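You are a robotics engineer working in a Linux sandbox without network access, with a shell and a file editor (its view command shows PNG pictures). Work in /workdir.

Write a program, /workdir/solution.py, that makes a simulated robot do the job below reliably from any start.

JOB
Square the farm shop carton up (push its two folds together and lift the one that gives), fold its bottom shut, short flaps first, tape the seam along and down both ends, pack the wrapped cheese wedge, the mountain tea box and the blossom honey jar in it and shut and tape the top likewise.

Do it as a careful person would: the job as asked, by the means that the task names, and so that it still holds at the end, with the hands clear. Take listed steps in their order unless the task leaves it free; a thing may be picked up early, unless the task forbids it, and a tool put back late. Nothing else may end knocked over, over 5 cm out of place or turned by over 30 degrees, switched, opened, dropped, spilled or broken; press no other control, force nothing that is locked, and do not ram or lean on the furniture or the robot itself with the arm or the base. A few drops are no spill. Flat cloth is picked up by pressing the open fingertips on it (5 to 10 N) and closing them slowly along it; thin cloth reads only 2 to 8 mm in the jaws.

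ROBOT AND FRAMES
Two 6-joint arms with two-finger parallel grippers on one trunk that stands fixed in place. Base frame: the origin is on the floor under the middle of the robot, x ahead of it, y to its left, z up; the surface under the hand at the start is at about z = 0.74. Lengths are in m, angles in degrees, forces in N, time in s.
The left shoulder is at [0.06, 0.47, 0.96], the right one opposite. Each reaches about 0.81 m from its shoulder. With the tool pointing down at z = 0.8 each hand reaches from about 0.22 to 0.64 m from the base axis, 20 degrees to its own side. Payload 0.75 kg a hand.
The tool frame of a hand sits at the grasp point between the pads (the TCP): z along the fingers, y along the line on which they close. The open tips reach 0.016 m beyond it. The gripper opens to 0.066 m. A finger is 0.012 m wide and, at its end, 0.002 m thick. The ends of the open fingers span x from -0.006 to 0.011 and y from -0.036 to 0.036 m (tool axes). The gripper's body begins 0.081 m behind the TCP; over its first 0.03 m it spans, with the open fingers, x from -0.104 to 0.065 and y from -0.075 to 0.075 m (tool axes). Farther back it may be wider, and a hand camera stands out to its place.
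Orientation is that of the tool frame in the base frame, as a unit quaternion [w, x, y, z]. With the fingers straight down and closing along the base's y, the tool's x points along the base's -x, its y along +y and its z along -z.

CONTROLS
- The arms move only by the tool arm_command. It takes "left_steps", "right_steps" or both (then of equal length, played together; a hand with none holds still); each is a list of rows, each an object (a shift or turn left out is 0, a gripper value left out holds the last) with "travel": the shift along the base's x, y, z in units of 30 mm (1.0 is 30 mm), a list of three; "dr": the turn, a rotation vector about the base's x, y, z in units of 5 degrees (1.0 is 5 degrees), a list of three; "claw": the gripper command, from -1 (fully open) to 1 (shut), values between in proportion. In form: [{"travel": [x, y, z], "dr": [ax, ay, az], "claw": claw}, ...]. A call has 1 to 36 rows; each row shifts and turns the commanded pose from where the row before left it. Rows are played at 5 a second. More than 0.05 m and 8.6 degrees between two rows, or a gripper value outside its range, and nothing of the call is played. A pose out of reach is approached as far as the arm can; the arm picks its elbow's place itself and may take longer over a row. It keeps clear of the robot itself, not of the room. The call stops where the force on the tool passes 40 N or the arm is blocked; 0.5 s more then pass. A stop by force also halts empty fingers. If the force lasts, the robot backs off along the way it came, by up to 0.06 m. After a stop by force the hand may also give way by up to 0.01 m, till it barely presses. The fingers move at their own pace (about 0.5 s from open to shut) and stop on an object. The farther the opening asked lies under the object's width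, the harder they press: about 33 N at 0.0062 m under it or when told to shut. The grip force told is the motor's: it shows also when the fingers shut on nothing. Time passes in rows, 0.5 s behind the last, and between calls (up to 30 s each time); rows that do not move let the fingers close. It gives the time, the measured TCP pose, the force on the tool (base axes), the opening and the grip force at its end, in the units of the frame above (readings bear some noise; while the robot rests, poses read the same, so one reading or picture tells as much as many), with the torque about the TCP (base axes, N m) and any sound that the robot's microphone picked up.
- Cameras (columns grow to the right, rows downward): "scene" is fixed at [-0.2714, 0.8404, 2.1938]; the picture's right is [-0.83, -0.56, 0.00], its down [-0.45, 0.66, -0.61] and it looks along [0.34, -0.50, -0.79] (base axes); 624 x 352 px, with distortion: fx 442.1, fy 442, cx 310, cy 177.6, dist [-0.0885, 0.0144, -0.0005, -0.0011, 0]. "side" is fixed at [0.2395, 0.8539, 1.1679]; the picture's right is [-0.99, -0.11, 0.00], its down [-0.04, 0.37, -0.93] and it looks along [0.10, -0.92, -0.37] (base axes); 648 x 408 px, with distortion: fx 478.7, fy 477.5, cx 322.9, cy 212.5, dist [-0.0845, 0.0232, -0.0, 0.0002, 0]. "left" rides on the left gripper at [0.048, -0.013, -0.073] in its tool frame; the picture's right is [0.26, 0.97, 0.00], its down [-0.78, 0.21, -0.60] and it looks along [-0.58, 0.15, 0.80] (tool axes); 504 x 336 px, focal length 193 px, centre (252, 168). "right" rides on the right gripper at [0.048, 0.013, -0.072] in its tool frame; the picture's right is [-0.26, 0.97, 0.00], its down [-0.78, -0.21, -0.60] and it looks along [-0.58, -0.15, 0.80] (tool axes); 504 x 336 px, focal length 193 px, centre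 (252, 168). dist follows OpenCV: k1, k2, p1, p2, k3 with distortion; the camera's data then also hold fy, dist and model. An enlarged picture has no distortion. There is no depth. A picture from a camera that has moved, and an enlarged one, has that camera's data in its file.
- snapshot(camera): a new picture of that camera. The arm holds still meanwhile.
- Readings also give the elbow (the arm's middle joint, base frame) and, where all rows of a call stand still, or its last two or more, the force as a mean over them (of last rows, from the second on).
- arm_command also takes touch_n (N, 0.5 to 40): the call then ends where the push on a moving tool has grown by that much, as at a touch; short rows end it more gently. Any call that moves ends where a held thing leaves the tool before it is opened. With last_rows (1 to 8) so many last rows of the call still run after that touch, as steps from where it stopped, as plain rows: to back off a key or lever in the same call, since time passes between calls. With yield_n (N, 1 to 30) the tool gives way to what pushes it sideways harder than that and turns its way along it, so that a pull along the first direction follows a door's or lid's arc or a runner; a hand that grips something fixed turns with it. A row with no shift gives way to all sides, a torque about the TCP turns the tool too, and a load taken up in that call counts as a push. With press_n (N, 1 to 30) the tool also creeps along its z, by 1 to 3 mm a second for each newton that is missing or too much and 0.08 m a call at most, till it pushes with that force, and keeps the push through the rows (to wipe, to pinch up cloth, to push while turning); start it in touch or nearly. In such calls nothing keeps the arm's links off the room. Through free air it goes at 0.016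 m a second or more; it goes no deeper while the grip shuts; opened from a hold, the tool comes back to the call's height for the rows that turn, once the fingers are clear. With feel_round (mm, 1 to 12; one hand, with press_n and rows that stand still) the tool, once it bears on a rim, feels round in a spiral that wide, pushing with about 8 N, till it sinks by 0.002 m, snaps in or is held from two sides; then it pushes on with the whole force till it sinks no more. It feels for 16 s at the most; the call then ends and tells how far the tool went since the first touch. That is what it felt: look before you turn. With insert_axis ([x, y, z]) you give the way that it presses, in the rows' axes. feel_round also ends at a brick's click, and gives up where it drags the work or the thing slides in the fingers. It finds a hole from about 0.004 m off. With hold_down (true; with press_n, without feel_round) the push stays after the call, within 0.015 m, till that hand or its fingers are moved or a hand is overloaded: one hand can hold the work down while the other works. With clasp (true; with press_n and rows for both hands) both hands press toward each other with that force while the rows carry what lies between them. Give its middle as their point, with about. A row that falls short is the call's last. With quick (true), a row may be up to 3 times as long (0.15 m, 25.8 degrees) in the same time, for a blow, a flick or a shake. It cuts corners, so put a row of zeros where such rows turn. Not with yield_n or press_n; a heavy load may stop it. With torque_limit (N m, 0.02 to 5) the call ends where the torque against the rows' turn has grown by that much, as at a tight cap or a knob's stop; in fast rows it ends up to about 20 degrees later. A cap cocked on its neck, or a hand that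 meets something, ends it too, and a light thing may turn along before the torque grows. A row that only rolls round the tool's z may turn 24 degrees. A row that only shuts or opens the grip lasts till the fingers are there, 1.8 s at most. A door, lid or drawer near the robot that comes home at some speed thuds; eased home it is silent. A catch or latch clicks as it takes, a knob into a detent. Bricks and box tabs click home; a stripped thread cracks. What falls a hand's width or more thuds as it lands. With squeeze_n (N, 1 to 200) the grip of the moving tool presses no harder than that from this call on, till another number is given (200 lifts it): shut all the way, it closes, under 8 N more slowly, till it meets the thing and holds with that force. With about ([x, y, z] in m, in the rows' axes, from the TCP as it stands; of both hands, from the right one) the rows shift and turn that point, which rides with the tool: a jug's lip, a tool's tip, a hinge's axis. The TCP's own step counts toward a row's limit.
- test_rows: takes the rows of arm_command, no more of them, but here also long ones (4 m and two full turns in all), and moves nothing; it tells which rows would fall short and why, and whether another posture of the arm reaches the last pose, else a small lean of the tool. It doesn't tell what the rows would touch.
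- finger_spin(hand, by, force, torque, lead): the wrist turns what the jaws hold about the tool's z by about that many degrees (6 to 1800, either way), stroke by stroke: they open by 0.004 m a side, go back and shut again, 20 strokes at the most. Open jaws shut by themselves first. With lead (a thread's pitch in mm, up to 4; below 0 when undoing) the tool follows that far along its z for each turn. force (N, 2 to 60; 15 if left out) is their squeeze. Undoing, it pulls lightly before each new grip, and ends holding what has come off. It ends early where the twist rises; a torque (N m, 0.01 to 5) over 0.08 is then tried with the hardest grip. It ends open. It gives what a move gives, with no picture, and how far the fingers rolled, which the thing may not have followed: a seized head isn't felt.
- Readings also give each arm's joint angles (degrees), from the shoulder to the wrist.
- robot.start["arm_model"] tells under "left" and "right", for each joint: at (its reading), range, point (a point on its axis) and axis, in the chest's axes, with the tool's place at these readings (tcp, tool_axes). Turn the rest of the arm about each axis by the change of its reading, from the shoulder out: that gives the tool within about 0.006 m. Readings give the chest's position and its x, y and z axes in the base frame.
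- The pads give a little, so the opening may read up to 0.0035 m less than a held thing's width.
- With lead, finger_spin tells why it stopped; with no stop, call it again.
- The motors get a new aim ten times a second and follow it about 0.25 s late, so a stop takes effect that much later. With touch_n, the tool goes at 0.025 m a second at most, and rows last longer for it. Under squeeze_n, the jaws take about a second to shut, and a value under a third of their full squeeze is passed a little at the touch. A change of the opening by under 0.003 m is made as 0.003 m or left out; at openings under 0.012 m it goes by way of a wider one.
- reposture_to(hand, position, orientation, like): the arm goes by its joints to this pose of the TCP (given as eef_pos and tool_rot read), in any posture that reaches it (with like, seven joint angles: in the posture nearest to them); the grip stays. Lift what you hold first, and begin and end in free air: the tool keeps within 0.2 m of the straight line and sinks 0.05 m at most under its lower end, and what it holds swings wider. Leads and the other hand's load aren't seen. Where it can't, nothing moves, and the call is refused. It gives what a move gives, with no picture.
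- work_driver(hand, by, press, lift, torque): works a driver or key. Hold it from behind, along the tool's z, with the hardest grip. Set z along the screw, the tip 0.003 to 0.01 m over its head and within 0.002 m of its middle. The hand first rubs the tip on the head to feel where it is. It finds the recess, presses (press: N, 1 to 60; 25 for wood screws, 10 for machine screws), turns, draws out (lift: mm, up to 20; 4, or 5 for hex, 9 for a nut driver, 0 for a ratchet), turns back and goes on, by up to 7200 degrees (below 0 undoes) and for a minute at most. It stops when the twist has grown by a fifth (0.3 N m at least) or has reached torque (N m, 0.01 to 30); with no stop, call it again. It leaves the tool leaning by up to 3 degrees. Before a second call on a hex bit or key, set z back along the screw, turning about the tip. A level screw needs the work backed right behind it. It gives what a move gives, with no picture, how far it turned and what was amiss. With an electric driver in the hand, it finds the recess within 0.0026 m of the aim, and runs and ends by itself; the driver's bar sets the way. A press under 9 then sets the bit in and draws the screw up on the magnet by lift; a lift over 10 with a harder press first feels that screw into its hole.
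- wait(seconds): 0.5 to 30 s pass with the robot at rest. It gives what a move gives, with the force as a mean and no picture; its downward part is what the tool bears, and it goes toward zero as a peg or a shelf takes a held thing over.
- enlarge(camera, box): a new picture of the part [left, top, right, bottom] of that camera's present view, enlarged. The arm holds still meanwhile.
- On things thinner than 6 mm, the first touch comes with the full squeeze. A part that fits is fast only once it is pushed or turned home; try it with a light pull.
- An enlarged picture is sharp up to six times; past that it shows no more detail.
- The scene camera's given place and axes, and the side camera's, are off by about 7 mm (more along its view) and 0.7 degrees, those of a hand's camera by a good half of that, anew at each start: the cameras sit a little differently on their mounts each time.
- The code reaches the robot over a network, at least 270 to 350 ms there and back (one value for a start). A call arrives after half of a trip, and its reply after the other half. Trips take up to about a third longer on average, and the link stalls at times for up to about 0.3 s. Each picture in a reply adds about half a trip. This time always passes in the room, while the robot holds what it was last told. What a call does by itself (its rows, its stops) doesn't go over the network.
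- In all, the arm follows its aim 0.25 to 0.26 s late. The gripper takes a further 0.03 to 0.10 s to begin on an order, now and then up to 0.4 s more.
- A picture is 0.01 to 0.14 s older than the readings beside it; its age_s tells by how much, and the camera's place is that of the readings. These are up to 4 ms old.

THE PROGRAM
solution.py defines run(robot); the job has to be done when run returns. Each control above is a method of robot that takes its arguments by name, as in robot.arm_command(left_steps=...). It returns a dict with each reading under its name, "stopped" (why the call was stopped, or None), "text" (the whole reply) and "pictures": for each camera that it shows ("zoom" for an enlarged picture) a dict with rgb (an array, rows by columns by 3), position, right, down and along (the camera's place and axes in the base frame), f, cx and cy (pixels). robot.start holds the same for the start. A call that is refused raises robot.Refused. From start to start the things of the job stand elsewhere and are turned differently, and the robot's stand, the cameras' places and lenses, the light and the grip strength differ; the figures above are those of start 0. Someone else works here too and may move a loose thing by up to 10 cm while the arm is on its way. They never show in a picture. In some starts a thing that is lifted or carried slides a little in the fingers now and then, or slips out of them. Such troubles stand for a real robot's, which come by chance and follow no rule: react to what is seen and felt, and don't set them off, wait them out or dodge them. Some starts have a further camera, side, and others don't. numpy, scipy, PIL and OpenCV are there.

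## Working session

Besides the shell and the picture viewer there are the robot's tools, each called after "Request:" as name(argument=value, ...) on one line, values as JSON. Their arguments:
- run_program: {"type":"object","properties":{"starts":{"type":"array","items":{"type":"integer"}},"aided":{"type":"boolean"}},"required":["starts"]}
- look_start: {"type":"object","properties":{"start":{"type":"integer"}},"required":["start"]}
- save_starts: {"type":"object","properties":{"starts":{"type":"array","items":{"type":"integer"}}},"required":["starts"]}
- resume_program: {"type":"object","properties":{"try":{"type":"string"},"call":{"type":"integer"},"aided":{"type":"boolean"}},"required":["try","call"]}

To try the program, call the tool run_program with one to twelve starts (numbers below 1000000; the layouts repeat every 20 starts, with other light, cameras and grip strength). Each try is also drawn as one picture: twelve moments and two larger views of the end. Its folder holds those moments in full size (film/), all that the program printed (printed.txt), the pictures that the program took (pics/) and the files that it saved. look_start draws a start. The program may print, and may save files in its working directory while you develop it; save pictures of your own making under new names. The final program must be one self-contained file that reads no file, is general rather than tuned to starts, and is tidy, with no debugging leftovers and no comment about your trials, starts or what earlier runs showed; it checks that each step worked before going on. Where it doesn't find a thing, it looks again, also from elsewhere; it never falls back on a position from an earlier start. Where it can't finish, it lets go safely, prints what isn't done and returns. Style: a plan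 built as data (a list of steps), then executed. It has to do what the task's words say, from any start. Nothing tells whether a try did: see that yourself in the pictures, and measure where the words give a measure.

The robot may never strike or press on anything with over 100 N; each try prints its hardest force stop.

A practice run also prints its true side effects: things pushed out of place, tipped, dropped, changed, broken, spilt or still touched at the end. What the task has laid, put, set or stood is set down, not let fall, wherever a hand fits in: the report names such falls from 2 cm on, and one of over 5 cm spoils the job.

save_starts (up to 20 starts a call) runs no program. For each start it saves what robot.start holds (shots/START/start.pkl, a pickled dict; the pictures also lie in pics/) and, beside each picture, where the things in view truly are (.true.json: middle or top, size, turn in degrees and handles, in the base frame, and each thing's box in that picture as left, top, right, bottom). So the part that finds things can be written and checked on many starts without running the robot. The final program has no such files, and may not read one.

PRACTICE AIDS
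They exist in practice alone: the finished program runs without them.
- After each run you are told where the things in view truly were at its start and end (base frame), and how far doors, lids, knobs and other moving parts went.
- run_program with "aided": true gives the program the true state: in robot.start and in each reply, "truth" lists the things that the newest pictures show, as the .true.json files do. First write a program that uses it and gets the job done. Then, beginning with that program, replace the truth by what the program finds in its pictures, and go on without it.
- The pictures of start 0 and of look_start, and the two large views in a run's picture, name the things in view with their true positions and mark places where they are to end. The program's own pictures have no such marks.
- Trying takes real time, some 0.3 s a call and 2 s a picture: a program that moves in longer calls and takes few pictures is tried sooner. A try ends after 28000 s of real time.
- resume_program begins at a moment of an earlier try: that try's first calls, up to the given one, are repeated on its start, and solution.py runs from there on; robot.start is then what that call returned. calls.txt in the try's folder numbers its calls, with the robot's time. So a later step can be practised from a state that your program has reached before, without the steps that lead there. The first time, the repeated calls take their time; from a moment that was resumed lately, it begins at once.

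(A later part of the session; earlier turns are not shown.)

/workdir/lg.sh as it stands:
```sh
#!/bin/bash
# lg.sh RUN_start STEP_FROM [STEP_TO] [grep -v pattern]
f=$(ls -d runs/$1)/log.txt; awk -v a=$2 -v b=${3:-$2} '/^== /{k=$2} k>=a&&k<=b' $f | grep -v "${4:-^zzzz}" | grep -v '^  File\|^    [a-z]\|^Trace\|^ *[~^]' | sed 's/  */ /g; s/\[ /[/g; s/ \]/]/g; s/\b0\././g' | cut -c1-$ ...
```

```bash
cd /workdir; ./lg.sh 066_start10 9 24 "TEXT None\|f0.0 "; ls runs/066_start10
```

```text
== 9 tape the bottom's far end (call 166)
 GUN c170 roller(tool) [.157 .035 .121] droop 42 err mm [3. 10. .] [3. 11. -1.]
c174 125 -48 f6.5 ez -2 M -1.1 w20 at [123 9 -51] psi 80 ax [1 -4] C [353 -18] -18 : rip
c176 125 -29 f7.0 ez -4 M -1.0 w20 at [123 10 -34] psi 80 ax [2 -4] C [352 -18] -18 : rip
c178 125 -11 f7.0 ez -1 M -.9 w20 at [122 13 -13] psi 80 ax [2 -4] C [352 -18] -18 : rip
c184 106 12 f12.0 ez -24 M -.7 w20 at [122 -4 -12] psi 67 ax [1 0] C [352 -18] -18 
c190 99 12 f12.0 ez -20 M -.7 w20 at [123 0 -8] psi 66 ax [1 -1] C [352 -18] -18 : rip
c196 92 12 f12.0 ez -0 M -.7 w19 at [105 10 10] psi 66 ax [2 -3] C [352 -18] -18 
c202 78 12 f10.0 ez 2 M -.6 w19 at [86 12 11] psi 67 ax [2 -3] C [352 -18] -18 : rip
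c204 62 12 f10.0 ez -0 M -.5 w19 at [81 10 12] psi 64 ax [2 -3] C [352 -18] -18 
c206 46 12 f10.0 ez -2 M -.5 w19 at [71 8 12] psi 63 ax [2 -3] C [352 -18] -18 : rip
c208 30 12 f10.0 ez -2 M -.3 w19 at [53 9 11] psi 63 ax [3 -3] C [352 -18] -18 
== 10 tape the bottom's seam and near end (call 209)
c211 30 12 f10.0 ez -1 M -.5 w20 at [53 5 11] psi 63 ax [2 -2] C [353 -16] -18 
c213 11 12 f10.0 ez -2 M -.5 w20 at [33 9 12] psi 61 ax [2 -3] C [353 -16] -18 : rip
c215 -8 12 f10.0 ez -3 M -.7 w20 at [14 9 11] psi 58 ax [3 -2] C [353 -16] -18 : rip
c217 -28 12 f10.0 ez -3 M -.8 w20 at [-8 8 12] psi 53 ax [3 -2] C [353 -16] -18 : rip
c219 -47 12 f10.0 ez -5 M -.9 w20 at [-25 2 11] psi 49 ax [3 1] C [353 -16] -18 : rip
c221 -66 12 f10.0 ez -5 M -.8 w20 at [-46 6 12] psi 44 ax [3 0] C [353 -16] -18 : rip
c223 -85 12 f10.0 ez -4 M -.7 w20 at [-71 7 12] psi 41 ax [3 0] C [353 -16] -18 : rip
c232 -125 -12 f6.0 ez -3 M 1.1 w19 at [-131 -29 -29] psi 19 ax [-9 -1] C [355 -18] -18 : rip
c234 -125 -32 f6.0 ez 1 M 1.0 w19 at [-133 -30 -48] psi 20 ax [-9 -1] C [355 -18] -18 
c236 -125 -52 f6.0 ez 2 M 1.0 w19 at [-132 -29 -65] psi 19 ax [-9 -1] C [355 -18] -18 
c242 -125 -12 f7.5 ez -1 M 1.1 w20 at [-132 -33 -30] psi 20 ax [-10 -1] C [356 -18] -18 
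c244 -125 -32 f7.5 ez 1 M 1.0 w20 at [-133 -34 -46] psi 19 ax [-10 -1] C [356 -18] -18 
c250 -125 -12 f7.2 ez -2 M 1.2 w19 at [-133 -25 -29] psi 20 ax [-11 -1] C [355 -18] -18 
c252 -125 -32 f7.2 ez 2 M 1.0 w19 at [-132 -25 -44] psi 19 ax [-11 -1] C [355 -18] -18 
c258 -125 -12 f7.2 ez -1 M 1.1 w19 at [-131 -44 -26] psi 19 ax [-11 -1] C [355 -18] -18 
c260 -125 -32 f7.2 ez 2 M 1.0 w19 at [-133 -44 -43] psi 19 ax [-11 -1] C [356 -19] -18 
c266 -125 -12 f7.2 ez -1 M 1.1 w19 at [-132 -17 -27] psi 19 ax [-11 -1] C [355 -19] -18 
c268 -125 -32 f7.2 ez 4 M 1.0 w19 at [-133 -19 -40] psi 19 ax [-11 -1] C [355 -19] -18 : rip
c270 -125 -52 f7.2 ez 3 M 1.0 w19 at [-132 -21 -61] psi 18 ax [-12 -1] C [355 -19] -18 
c272 -125 -50 f2.0 ez -6 M .1 w19 at [-140 -18 -59] psi 55 ax [-9 7] C [354 -20] -18 : snap
== 11 put the tape gun back (call 276)
== 12 shot (call 285)
 TRUE c289 [.351 -.014 .866] hd -17.3 Zz -1.00 th 92 bbf=90 btf=2 fbf=90 lbf=95 rbf=96
 carton [.355 -.008 -16.82 87.676 83.913 82.999 84.987 79.51] support [.77]
== 13 turn the carton upright (call 292)
 TRUE c304 [.361 -.02 .792] hd -18.7 Zz 1.00 th 92 bbf=90 fbf=90 lbf=94 rbf=93
 carton [.364 -.013 -18.104 91.324 -.995 -.802 2.361 .433] support [.91]
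== 14 spread the top's long flaps (call 304)
 TRUE c313 [.357 -.021 .792] hd -19.1 Zz 1.00 th 92 bbf=90 btf=-34 fbf=90 ftf=-32 rbf=93
 carton [.36 -.014 -18.641 91.08 -32.345 -.85 -33.378 1.372] support [.91]
== 15 pack the cheese wedge (call 313)
 search c315 cheese wedge [.571 .257 .604] true ([.57, .25, .76], .0, 0)
 search c317 cheese wedge [.572 .257 .662] true ([.57, .25, .76], .0, 0)
 TRUE c330 [.359 -.002 .792] hd -20.6 Zz 1.00 th 92 bbf=90 btf=-34 fbf=90 ftf=-31 lbf=90 rbf=93
 carton [.362 .004 -20.283 91.407 -31.943 -.466 -33.078 1.418] support [.87]
== 16 pack the tea box (call 330)
 search c332 tea box [.257 .2 90.445] true ([.255, .196, .76], -90.0, 0)
 search c334 tea box [.257 .2 90.352] true ([.255, .196, .76], -90.0, 0)
 TRUE c347 [.359 -.002 .792] hd -20.7 Zz 1.00 th 92 bbf=90 btf=-34 fbf=90 ftf=-31 lbf=90 rbf=90
 carton [.362 .005 -20.376 91.481 -31.963 -.35 -32.923 .708] support [.89]
== 17 pack the honey jar (call 347)
 search c349 honey jar [.575 .159 -.025] true ([.574, .151, .771], -178.0, 0)
 search c351 honey jar [.574 .16 .185] true ([.574, .151, .771], -178.0, 0)
 TRUE c364 [.359 -.002 .792] hd -20.7 Zz 1.00 th 92 bbf=90 btf=-34 fbf=90 ftf=-31 lbf=90 rbf=90
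 carton [.362 .005 -20.339 91.276 -31.954 -.353 -33.096 .574] support [.89]
== 18 fold the top's short flaps (call 364)
 TRUE c372 [.359 -. .792] hd -20.9 Zz 1.00 th 92 bbf=90 btf=-34 fbf=90 ftf=-31 lbf=90 ltf=80 rbf=90 rtf=80
 carton [.363 .006 -20.401 91.837 -31.936 80.061 -33.122 80.565] support [.91]
== 19 fold the top's long flaps (call 372)
== 20 take the tape gun (call 384)
 search c387 tape gun [.449 -.522 13.788] true []
 search c389 tape gun [.449 -.522 13.602] true []
 search c391 tape gun [.445 -.521 14.123] true ([.406, -.544, .769], 13.0, 0)
 search c393 tape gun [.445 -.52 13.893] true ([.406, -.544, .769], 13.0, 0)
== 21 tape the top's far end (call 399)
 GUN c403 roller(tool) [.158 .035 .121] droop 42 err mm [4. 10. -.] [3. 11. -1.]
c407 125 -48 f6.5 ez -3 M -1.4 w22 at [-123 -1 40] psi 106 ax [1 -4] C [381 -8] 163 
c413 125 -48 f8.1 ez -4 M -1.6 w23 at [-118 -1 36] psi 104 ax [1 -4] C [381 -8] 163 : rip
c415 125 -29 f8.8 ez -12 M -1.5 w23 at [-117 4 47] psi 104 ax [1 -2] C [381 -8] 163 : snap, rip
c417 125 -11 f8.8 ez -15 M -1.3 w24 at [-116 8 63] psi 105 ax [1 0] C [381 -8] 163 : rip
c423 106 12 f12.0 ez 1 M -.5 w19 at [-89 -9 101] psi 115 ax [0 -3] C [381 -8] 163 : rip
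c429 92 12 f10.0 ez 2 M -.7 w19 at [-72 -12 100] psi 114 ax [1 -3] C [381 -8] 163 : rip
c431 71 12 f10.0 ez -1 M -.8 w19 at [-68 -6 101] psi 118 ax [0 -2] C [381 -8] 163 
c433 51 12 f10.0 ez -1 M -.8 w19 at [-49 -6 101] psi 118 ax [0 -2] C [381 -8] 163 : rip
c435 30 12 f10.0 ez -1 M -.8 w19 at [-26 -6 100] psi 118 ax [0 -2] C [381 -8] 163 : rip
== 22 tape the top's seam and near end (call 436)
c438 30 12 f10.0 ez -1 M -.8 w19 at [-25 -6 100] psi 118 ax [0 -2] C [381 -8] 163 
c440 11 12 f10.0 ez -1 M -.7 w19 at [-4 -7 101] psi 120 ax [0 -2] C [381 -8] 163 : rip, rip
c442 -8 12 f10.0 ez -0 M -.6 w19 at [19 -5 101] psi 122 ax [1 -1] C [381 -8] 163 : rip
c444 -28 12 f10.0 ez -6 M -.9 w20 at [29 -6 101] psi 129 ax [0 0] C [381 -8] 163 
c446 -47 12 f10.0 ez -4 M -.7 w20 at [56 -12 100] psi 131 ax [0 0] C [381 -8] 163 : rip, rip
c448 -66 12 f10.0 ez -5 M -.8 w20 at [75 -13 101] psi 136 ax [0 0] C [381 -8] 163 : rip
c450 -85 12 f10.0 ez -3 M -.8 w20 at [98 -15 101] psi 140 ax [0 1] C [381 -8] 163 : rip
c459 -125 -12 f6.0 ez -4 M .7 w19 at [135 -6 73] psi 153 ax [5 -1] C [381 -8] 163 
c465 -125 -12 f7.5 ez -2 M .8 w19 at [134 -6 77] psi 154 ax [5 -2] C [381 -8] 163 
c471 -125 -12 f7.2 ez -4 M .8 w19 at [134 -13 74] psi 154 ax [6 -1] C [381 -8] 163 
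c477 -125 -12 f7.2 ez -4 M .8 w19 at [133 4 76] psi 154 ax [6 -1] C [381 -8] 163 : rip
c479 -125 -32 f7.2 ez -4 M .7 w19 at [134 4 56] psi 154 ax [6 -1] C [381 -8] 163 
c481 -125 -52 f7.2 ez -0 M .6 w19 at [134 5 39] psi 154 ax [6 -2] C [381 -8] 163 
c487 -125 -12 f7.2 ez -2 M .9 w19 at [134 -23 75] psi 154 ax [5 -2] C [381 -8] 163 
c489 -125 -32 f7.2 ez -1 M .7 w19 at [134 -22 57] psi 154 ax [6 -1] C [381 -8] 163 
c495 -125 -12 f7.2 ez -3 M .8 w19 at [133 14 76] psi 154 ax [6 -1] C [381 -8] 163 
c497 -125 -32 f7.2 ez -1 M .8 w19 at [134 16 58] psi 154 ax [7 -1] C [381 -8] 163 
c503 -125 -12 f7.8 ez -3 M 1.0 w19 at [134 -30 74] psi 154 ax [6 -1] C [381 -8] 163 
c505 -125 -32 f7.8 ez -1 M .8 w19 at [139 -5 56] psi 154 ax [13 0] C [381 -8] 163 
c511 -125 -12 f9.0 ez -2 M 1.0 w19 at [138 21 76] psi 155 ax [13 0] C [381 -8] 163 
c513 -125 -32 f9.0 ez -2 M .8 w19 at [139 23 58] psi 154 ax [14 0] C [381 -8] 163 
<run_path>.Failed: the tape would not stick

calls.txt
film
film.png
log.txt
pics
printed.txt
solution.py
state.pkl
views.pkl
z292_near.png
```

```bash
cd /workdir; ls; wc -l src/*; ls runs | tail -5
```

```text
build.py
cal1.py
cal2.py
clr.py
dev.py
dry.py
dry2.py
grid.py
kp.py
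lg.sh
lst.py
lst2.py
mk.py
mos.py
pics
plot.py
reach.py
runs
shots
solution.py
src
start0
sub.py
t1.py
t10.py
t11.py
t12.py
t13.py
t14.py
t15.py
t2.py
t3.py
t4.py
t5.py
t6.py
t7.py
t8.py
t9.py
tl.sh
v
vd.py
x
  207 src/a_geom.py
  211 src/b_arms.py
  361 src/c_vision.py
  111 src/d1_find.py
  164 src/d2_goods.py
  162 src/d3_carton.py
  159 src/d4_flaps.py
  176 src/d5_tape.py
   43 src/e_plan.py
  115 src/z_dev.py
 1709 total
062_start10
063_start10
064_start10
065_start10
066_start10
```

```bash
cd /workdir; cat src/d5_tape.py
```

```text
# ---------------------------------------------------------------------------------------------
# Steps: the tape gun
# ---------------------------------------------------------------------------------------------

DROOP = 44                      # the gun's head is let sink by this much, which steadies it in the fingers
FLEX = 7                        # degrees by which it gives in the fingers, per N m
NOSE = 0.196                    # from the grip to where the head rests on the table
STEADYING = 4                   # leaning the gun by this much keeps its tail against the hand under load
WALL = END + ROLLER_RADIUS      # where the roller touches an end wall
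LANE = 0.018                    # the roller's aim beside the seam, at which the tape takes best
REMEDIES = ((0, 1.25), (0.009, 1.2), (-0.009, 1.2), (0.018, 1.2), (-0.018, 1.2), (0.027, 1.3), (0, 1.5))
SWING_PLACE = vec(0.37, -0.45, 1.1)


def take_gun(job):
    """Lifts the gun's handle in a light grip while its head stays down, and then grips it hard."""
    rig, arm = job.rig, job.rig["right"]
    rig.travel({"right": PARK["right"]}, above=ALOFT)
    find(job, GUN)
    for _ in range(5):
        grip = next((grip for grip in grips(GUN, (0, -10)) if can_hold(job, "right", GUN, job.places[GUN], grip)), None)
        if grip is None:
            raise Failed("the tape gun is out of the right hand's reach")
        if pick_up(job, "right", GUN, grip, 10, 0.9):
            break
    else:
        raise Failed("the tape gun could not be picked up")
    job.gun_rest = pose = arm.aim.but(opening=None)
    arm.load = (0.15, np.zeros(3))
    rig.move(*({"right": pose + way} for way in gun_lift(pose)), step=0.012, rest=2, free=0)
    rig.grip("right", 0)
    arm.load = (0.25, vec(0.04, 0, 0.05))
    rig.travel({"right": Pose(SWING_PLACE, rz(heading(SWING_PLACE - SHOULDER["right"]) + 195) @ DOWN)},
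               above=0.97, free=0)
    job.held = ("right", GUN, Pose(X * 0.01, ry(-DROOP)) @ grips(GUN, [0])[0].inverted)


def gun_lift(pose):
    """The hand's way up from the gun's resting place, leaving the head where it is."""
    return [NOSE * (pose.R[:, 0] * (1 - cos(angle)) + Z * sin(angle)) for angle in np.linspace(0, DROOP, 5)[1:]]


def return_gun(job):
    rig, pose = job.rig, job.gun_rest
    rig.travel({"right": Pose(SWING_PLACE, rz(90) @ DOWN)}, free=0)
    rig.travel({"right": Pose(SWING_PLACE, rz(heading(SWING_PLACE - SHOULDER["right"]) + 195) @ DOWN)}, free=0)
    *lower, top = gun_lift(pose)
    rig.travel({"right": pose + top}, above=0.97, free=0)
    rig.move(*({"right": pose + way} for way in lower[::-1]), step=0.015, free=0)
    rig["right"].load = (0.0, TIP)
    rig.move({"right": pose + Z * 0.0015}, step=0.008, rest=2, free=0)
    let_go(job)
    rig.move({"right": hover(pose)}, rest=1)


def measure_gun(job):
    """Renews the gun's pose in the right hand, from that hand's own view of its handle."""
    view, (_, _, known) = job.rig.look("right"), job.held
    view.known[:] = True                # the handle lies in front of the fingers

    def pose(droop, x, y, z):
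        return Pose(vec(x, y, z), ry(-droop)) @ known

    fit = max((fit_outline([view], lambda values: [("red", (view.tool @ pose(*values)).place(HANDLE))],
                           (droop, 0, 0, 0), (5, 0.01, 0.0015, 0.003), (30, 15, 7, 3)) for droop in (0, -8, 8)),
              key=lambda fit: fit.matched.sum())
    if fit.support < 0.3:
        raise Failed("the tape gun is not in the hand as it should be")
    seen = pose(*fit.values * (1, 1, 0, 1))
    job.held, job.rig["right"].contact = ("right", GUN, seen), seen.place(ROLLER)


def gun_at(job, along, height, pitch, force=(0, 0, 0)):
    """The right hand's waypoint for the roller's middle at a place along the seam and a height over
    the flaps, the handle raised by pitch and the roller pressing with a force."""
    roller = job.carton @ Pose(vec(along, job.lane, LONG_HINGE + BOARD / 2 + height),
                               ry(pitch) @ rx(90) @ ry(STEADYING))
    hand, push = roller @ (job.held[2].inverted + -ROLLER), job.carton.R @ force
    return {"right": Pose(hand.p, turn(FLEX * np.cross(roller.p - hand.p, push)) @ hand.R, push=push)}


def roll(job, *stations, step=0.004):
    """Moves the gun; returns whether tape was heard to come off the roll."""
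    job.rig.heard = ""
    job.rig.move(*(gun_at(job, *station) for station in stations), step=step, swing=2, rest=2, free=0)
    return "rip" in job.rig.heard


def on_seam(along, press=10):
    return along, ROLLER_RADIUS, np.interp(along, (-0.11, -0.08, 0, 0.035), (35, 42, 62, 66)), Z * -press


def pressing(station, share):
    return *station[:3], station[3] * share


def lifted(station):
    along, height, pitch, force = station
    return along - 0.012 * np.sign(force[0]), height - 0.012 * np.sign(force[2]), pitch


def lay(job, stations, landed=False):
    """Rolls the tape on through some stations. Where it falls silent, the roller goes back to where
    it was last heard and tries again, harder or a little to one side."""
    remedies, lane, share = iter(REMEDIES), job.lane, 1
    heard, at = 0 if landed else -2, 0
    while at < len(stations):
        if not landed:
            roll(job, lifted(stations[at]), step=0.008)
        if roll(job, *[pressing(stations[at], 0)] * (not landed), pressing(stations[at], share)):
            heard = at
        landed = at - heard < 2
        if landed:
            at += 1
            continue
        roll(job, lifted(stations[at]), step=0.008)
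        aside, share = next(remedies, (None, None))
        if aside is None:
            raise Failed("the tape would not stick")
        job.lane, at = lane + aside, max(heard, 0)
        heard = at - 1 if heard >= 0 else heard


def feel_for_far_edge(job):
    """Presses the roller down a little farther in each time, till it no longer slips off the edge."""
    for along in np.arange(0.106, 0.05, -0.007):
        station = on_seam(along, 12)
        roll(job, lifted(station), step=0.008)
        roll(job, pressing(station, 0), station)
        stays = job.rig["right"].lag[2] > -0.014
        roll(job, lifted(station), step=0.008)
        if stays:
            return along
    raise Failed("the roller would not stay on the seam")


def tape_far_end(job):
    rig, job.lane = job.rig, LANE
    rig.travel({"right": Pose(SWING_PLACE, rz(90) @ DOWN)}, free=0)
    rig.travel(gun_at(job, WALL + 0.02, 0.03, 70), free=0)
    measure_gun(job)
    rig.move(gun_at(job, WALL + 0.015, -0.048, 76), step=0.012, rest=2)
    lay(job, [(WALL, height, 76, X * -force) for height, force in ((-0.048, 6.5), (-0.029, 7), (-0.011, 7))])
    roll(job, (WALL, -0.005, 76), (WALL, 2 * ROLLER_RADIUS, 74))
    edge = feel_for_far_edge(job)
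    lay(job, [on_seam(along) for along in np.linspace(edge - 0.014, 0.03, 4)])


def tape_near_end(job):
    """The left hand makes way while the roller holds the flaps, and then steadies the far end."""
    rig = job.rig
    pitch = 15 if job.carton.p[2] > UPRIGHT else 26
    left = rig["left"].aim.but(push=np.zeros(3))
    rig.move({"left": left.back(0.025)}, {"left": left + job.carton.R @ vec(-0.01, 0.15, 0.05)}, step=0.015, free=0)
    lay(job, [on_seam(along) for along in np.linspace(0.03, -0.085, 7)], landed=True)
    hold = job.carton @ tips_at((0.08, 0.012, LONG_HINGE + BOARD / 2), leaning(-70, 35, -160), opening=0.03)
    rig.travel({"left": hold + job.carton.R @ vec(0, 0.12, 0.07)}, free=0)
    rig.move({"left": hold + Z * 0.05}, {"left": hold + Z * 0.01}, rest=2)
    rig.move({"left": hold.but(push=Z * -14)}, step=0.003, rest=2, free=0)
    roll(job, on_seam(-END), on_seam(-END - 0.005, 3), (-WALL - 0.01, 0.005, 28))
    lay(job, [(-WALL, height, pitch, X * 6) for height in (-0.012, -0.032, -0.052)])
    for tipped in (50, 56, 62, 68):
        roll(job, (-WALL, -0.05, tipped, X * 2))
        if "snap" in rig.heard:
            break
    else:
        raise Failed("the tape was not cut")
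    rig.move(gun_at(job, -WALL - 0.025, -0.03, 50), gun_at(job, -WALL - 0.025, 0.06, 50), step=0.01, free=0)
    rig.move({"left": hold + Z * 0.06}, step=0.015, free=0)
    rig.travel({"left": PARK["left"]}, above=ALOFT)


def check_shut(job):
    measure_carton(job, (90, 90, 90, 90))
```

```bash
cd /workdir; cat src/b_arms.py src/d1_find.py
```

```text
# ---------------------------------------------------------------------------------------------
# Moving the arms
# ---------------------------------------------------------------------------------------------

JOINT_PLAY = vec(0.16, 0.56, 0.48, 0.19, 0.24, 0.18)    # degrees by which a joint trails its order
JOINT_SAG = vec(0, 0.09, 0.07, 0.5, 0.4, 1.0)           # degrees per N m of the arm's own weight
JOINT_GIVE = vec(0.45, 0.2, 0.2, 0.6, 0.55, 0.8)        # degrees per N m of a load or a push
ROWS_PER_CALL = 36

# An arm's errors: its joints' offsets, its base's tilt and shift, its camera's turn and shift.
OFFSETS, BASE_TILT, BASE_SHIFT = slice(0, 6), slice(6, 8), slice(8, 11)
CAMERA_TURN, CAMERA_SHIFT = slice(11, 14), slice(14, 17)
ERROR_SPREAD = np.r_[2, 0.5, 0.5, 3, 3, 3, [0.25] * 2, [0.003] * 3, [0.35] * 3, [0.003] * 3]


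def true_pose(side, joints, errors):
    tool, tilt = forward(side, joints + errors[OFFSETS]), turn([*errors[BASE_TILT], 0])
    return Pose(SHOULDER[side] + errors[BASE_SHIFT] + tilt @ (tool.p - SHOULDER[side]), tilt @ tool.R)


def true_joints(side, pose, errors):
    back = turn([*errors[BASE_TILT], 0]).T
    return inverse(side, Pose(SHOULDER[side] + back @ (pose.p - SHOULDER[side] - errors[BASE_SHIFT]),
                              back @ pose.R))


def joint_torques(side, q, forces):
    """The torque on each joint from (point, force, number of joints that carry it) entries."""
    _, points, axes = chain(side, q)
    torques = np.zeros(6)
    for point, force, carried_by in forces:
        torques[:carried_by] += (axes * np.cross(point - points, force)).sum(1)[:carried_by]
    return torques


def own_weight(side, q):
    pose, (shoulder, _, elbow, wrist, _, _), _ = chain(side, q)
    masses = [(0.3 * shoulder + 0.7 * elbow, 0.8, 2), (0.65 * elbow + 0.35 * wrist, 0.32, 3),
              (0.2 * elbow + 0.8 * wrist, 0.41, 4), (pose.place([0, 0, -0.16]), 0.12, 5),
              (pose.place([-0.02, 0, -0.09]), 0.6, 6)]
    return joint_torques(side, q, [(at, -9.81 * mass * Z, n) for at, mass, n in masses])


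class Arm:
    """One arm: turns true poses into orders, allowing for its joints' offsets, play and give."""

    def __init__(self, side, start):
        self.side = side
        self.errors = np.zeros_like(ERROR_SPREAD)
        self.load = (0.0, TIP)          # mass in the hand, and where it acts
        self.contact = TIP              # where pushes act
        self.take_reading(start)
        self.restart()
        self.order = forward(side, self.joints - JOINT_SAG * own_weight(side, self.joints))
        self.camera = mounting(self, start["pictures"][side])

    def take_reading(self, reply):
        side = self.side
        w, x, y, z = reply[side + "_tool_rot"]
        self.read = Pose(vec(*reply[side + "_eef_pos"]), Rotation.from_quat([x, y, z, w]).as_matrix())
        self.joints = np.delete(vec(*reply[side + "_joint angles"]), 2) * JOINT_SIGN[side]
        self.opening = reply[side + "_grip_width"]

    def restart(self):
        """After a stop the robot takes the pose that it has reached as its order."""
        self.order, self.aim = self.read, self.pose
        self.drag, self.trim = np.zeros(6), np.zeros(6)

    @property
    def pose(self):
        return true_pose(self.side, self.joints, self.errors)

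    @property
    def lag(self):
        """How far the tool is from where it was sent."""
        return self.pose.p - self.aim.p

    def correct(self, share):
        error = np.r_[self.lag, turn_of(self.pose.R @ self.aim.R.T)]
        if norm(error[:3]) < 0.04:
            self.trim -= share * error

    def row_to(self, target):
        """The row that takes the tool to a nearby true pose."""
        side = self.side
        before, q = true_joints(side, self.aim, self.errors), true_joints(side, target, self.errors)
        if q is None:
            raise Failed(f"a pose is out of the {side} arm's reach")
        if before is not None:
            self.drag = np.clip(self.drag + wrap(q - before) / 0.3, -1, 1)
        mass, middle = self.load
        effort = joint_torques(side, q, [(target.place(self.contact), target.push, 6),
                                         (target.place(middle), 9.81 * mass * Z, 6)])
        wanted = forward(side, q - self.errors[OFFSETS] + JOINT_PLAY * self.drag
                         - JOINT_SAG * own_weight(side, q) + JOINT_GIVE * effort)
        shift = wanted.p + self.trim[:3] - self.order.p
        spin = turn_of(turn(self.trim[3:]) @ wanted.R @ self.order.R.T)
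        shift *= min(1, 0.049 / (norm(shift) + 1e-9))
        spin *= min(1, 8.5 / (norm(spin) + 1e-9))
        self.order, self.aim = Pose(self.order.p + shift, turn(spin) @ self.order.R), target
        row = {"travel": (shift / 0.03).tolist(), "dr": (spin / 5).tolist()}
        if target.opening is not None:
            row["claw"] = claw(target.opening)
        return row


def mounting(arm, picture):
    """The pose of a hand's camera in its tool frame."""
    tool = forward(arm.side, arm.joints)
    axes = Rotation.from_matrix(np.array([picture[key] for key in ("right", "down", "along")]).T)
    return Pose(tool.R.T @ (picture["position"] - tool.p), tool.R.T @ axes.as_matrix())


def claw(opening):
    return float(np.clip(1 - 2 * opening / WIDE, -1, 1))


def between(a, b, share):
    return Pose(a.p + (b.p - a.p) * share, turn(turn_of(b.R @ a.R.T) * share) @ a.R, b.opening,
                a.push + (b.push - a.push) * share)


class Rig:
    """Both arms and the robot's controls."""

    def __init__(self, robot):
        self.robot = robot
        self.arms = {side: Arm(side, robot.start) for side in SIDES}
        self.heard = ""

    def __getitem__(self, side):
        return self.arms[side]

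    def send(self, control, **arguments):
        """Calls a control; returns whether it ran to its end."""
        try:
            reply = getattr(self.robot, control)(**arguments)
        except self.robot.Refused as refusal:
            raise Failed(f"the robot refused a call: {refusal}")
        for arm in self.arms.values():
            arm.take_reading(reply)
        self.heard += reply["text"].partition("heard")[2].partition("\n")[0]
        return not reply["stopped"] and "out of reach" not in reply["text"]

    def move(self, *ways, step=0.03, swing=7, rest=0, free=0.5, must=True):
        """Moves in straight lines through waypoints, each a dict of poses by side.

        step and swing limit each row, and rest adds rows that stand still. free is the share of
        the remaining error that later moves make up for: 0 where a hand touches something.
        Returns whether the move ran to its end; with must, a stop is a failure.
        """
        last = {side: self[side].aim for way in ways for side in way}
        rows = []
        for way in ways:
            count = max(1, *(int(np.ceil(max(norm(pose.p - last[side].p) / step,
                                             norm(turn_of(pose.R @ last[side].R.T)) / swing) - 1e-6))
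                             for side, pose in way.items()))
            rows += [{side: between(last[side], way.get(side, last[side]), k / count) for side in last}
                     for k in range(1, count + 1)]
            last.update(way)
        if any(true_joints(side, pose, self[side].errors) is None for row in rows for side, pose in row.items()):
            raise Failed("a move leads out of the arms' reach")
        rows += [last] * rest
        for first in range(0, len(rows), ROWS_PER_CALL):
            steps = {side + "_steps": [self[side].row_to(row[side])
                                       for row in rows[first:first + ROWS_PER_CALL]] for side in last}
            if not self.send("arm_command", **steps):
                for side in last:
                    self[side].restart()
                if must:
                    raise Failed("an arm was stopped on its way")
                return False
        for side in last:
            self[side].correct(free)
        return True

    def travel(self, targets, above=0.0, free=0.5):
        """Swings by the joints to far poses, with the hands no lower than at either end of the way.

        Each hand first rises to the height `above`, and comes down from there at the end.
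        """
        starts = {side: self[side].aim for side in targets}
        high = [{side: raised(side, pose, above) for side, pose in end.items()} for end in (starts, targets)]
        ends = {side: [inverse(side, end[side]) for end in high] for side in targets}
        if any(q is None for pair in ends.values() for q in pair):
            raise Failed("a pose is out of the arms' reach")
        count = int(max(np.abs(b - a).max() for a, b in ends.values()) / 5) + 1
        ways = [{side: pose.but(opening=None, push=np.zeros(3)) for side, pose in high[0].items()}]
        for k in range(1, count + 1):
            ways.append({})
            for side, (a, b) in ends.items():
                pose = forward(side, a + (b - a) * k / count)
                floor = min(lowest(end[side]) for end in high)
                ways[-1][side] = raised(side, pose.but(opening=targets[side].opening), floor)
        ways += [{side: between(high[1][side], pose, k / 10) for side, pose in targets.items()}
                 for k in range(1, 10) if any(high[1][side].p[2] > pose.p[2] + 0.1 for side, pose in targets.items())]
        self.move(*ways, targets, step=0.03, swing=8, rest=2, free=free)

    def grip(self, side, opening, squeeze=200):
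        """Sets the opening, waits for the fingers and returns the opening that they reached."""
        rows = [{"claw": claw(opening)}] + [{}] * (2 if opening else 6)
        self.send("arm_command", **{side + "_steps": rows}, squeeze_n=squeeze)
        return self[side].opening

    def wait(self, seconds):
        self.send("wait", seconds=seconds)

    def look(self, side):
        return View(self[side], self.robot.snapshot(camera=side)["pictures"][side])




# ---------------------------------------------------------------------------------------------
# Steps: finding the things
# ---------------------------------------------------------------------------------------------

class Job:
    """What the steps share: the arms, and what has been seen of the things."""

    def __init__(self, robot):
        self.rig = Rig(robot)
        self.places = {}        # of the things that lie on the table
        self.carton = None      # the squared carton's middle, with x along its seam and z up
        self.flaps = None       # the angles of its upper flaps
        self.gun_rest = None    # the right hand's pose when it took the tape gun
        self.lane = None        # how far to the left of the seam the roller is aimed
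        self.held = None        # the side that holds a thing, that thing, and its pose in the hand


LOOKOUTS = {
    FLAT_CARTON: [(0.36, -0.22), (0.42, -0.1), (0.38, -0.4)],
    GUN: [(0.38, -0.52), (0.33, -0.68), (0.52, -0.55), (0.35, -0.35)],
    **dict.fromkeys(GOODS, [(0.4, 0.17), (0.42, 0), (0.33, 0.3), (0.54, 0.2), (0.3, 0.06), (0.55, 0)])}
ALOFT = 1.01                    # a hand above this height is clear of all that is on the table


def look_at(rig, side, spot, distance=0.44, floor=ALOFT):
    """A view of a spot on the table, from the posture that is nearest to the parked one."""
    poses = viewpoints(rig[side], vec(spot[0], spot[1], TABLE), (distance, distance + 0.06), floor)
    if not poses:
        raise Failed(f"the {side} hand has no view of the table there")
    parked = inverse(side, PARK[side])
    rig.travel({side: min(poses, key=lambda pose: norm(inverse(side, pose) - parked))}, above=floor)
    return rig.look(side)


def find(job, *things):
    """Looks from one lookout after another till it has seen where the things are."""
    missing = list(things)
    side = "left" if things[0] in GOODS else "right"
    for spot in LOOKOUTS[things[0]]:
        view = look_at(job.rig, side, spot)
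        for thing in list(missing):
            place = search([view], thing)
            if place is not None and side == "right":
                place = search([look_at(job.rig, side, place, 0.34, 0.93), view], thing)
            if place is not None:
                job.places[thing] = place
                missing.remove(thing)
        if not missing:
            return
    raise Failed("not found: the " + " and the ".join(thing.name for thing in missing))


def calibrate_arms(job):
    """Views the flat carton in many postures; how it seems to shift tells each arm's errors."""
    rig = job.rig
    rig.travel(PARK, above=ALOFT)
    for spot in LOOKOUTS[FLAT_CARTON]:
        guesses = likely_places([look_at(rig, "right", spot)], FLAT_CARTON)
        if not guesses:
            continue
        views, target = [], vec(max(guesses[0][0], 0.35), guesses[0][1], TABLE)
        for side in ("right", "left"):
            for pose in most_varied(rig[side], viewpoints(rig[side], target, (0.3, 0.38, 0.46, 0.54), 0.9), 9):
                rig.travel({side: pose})
                views.append(rig.look(side))
            rig.travel({side: PARK[side]})
        fit = calibrate(rig, views, max(guesses, key=lambda g: covered(views, FLAT_CARTON.shape(g)).sum()))
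        if fit.support > 0.7:
            job.places[FLAT_CARTON] = fit.values[:3]
            return
    raise Failed("the flat carton was not seen well enough")


def watch(rig, sides=SIDES):
    """Lifts the hands to where their cameras overlook the carton, and returns their views."""
    rig.travel({side: looking_at(rig[side], vec(0.37, -0.03, 0.86), 0.42, -70 * SIDES[side], 33, -60 * SIDES[side])
                for side in sides}, above=ALOFT)
    return [rig.look(side) for side in sides]


def fit_carton(views, shape, guesses, spread):
    """The carton's values from the best of some guesses, or from near them if it has been moved."""
    def best_fit(starts):
        return max((fit_outline(views, shape, start, spread, (20, 10, 5, 3)) for start in starts),
                   key=lambda fit: fit.support)

    fit = best_fit(guesses)
    if fit.support < 0.7:
        shifts = block(np.arange(-3, 4) * 0.035, np.arange(-3, 4) * 0.035, (-20, 0, 20))
        fit = best_fit([fit.values] + [max((np.r_[guess[:3] + shift, guess[3:]] for shift in shifts),
                                           key=lambda start: covered(views, shape(start)).sum())
                                       for guess in guesses])
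    if fit.support < 0.5:
        raise Failed("the carton does not look as it should")
    return fit.values


def measure_carton(job, flaps=None, sides=SIDES):
    """Renews the standing carton's pose and its upper flaps' angles; returns its corner's angle."""
    height = job.carton.p[2]

    def shape(values):
        frame = Pose(vec(values[0], values[1], height), rz(values[2]))
        return carton_parts(frame, values[3], values[4:], 90 * (height < BOTTOM_UP))

    guess = np.r_[job.carton.p[:2], heading(job.carton.R[:, 0]), 90, job.flaps if flaps is None else flaps]
    values = fit_carton(watch(job.rig, sides), shape, [guess], (0.03, 0.03, 10, 3, 10, 10, 10, 10))
    job.carton, job.flaps = Pose(vec(values[0], values[1], height), rz(values[2])), values[4:]
    return values[3]
```

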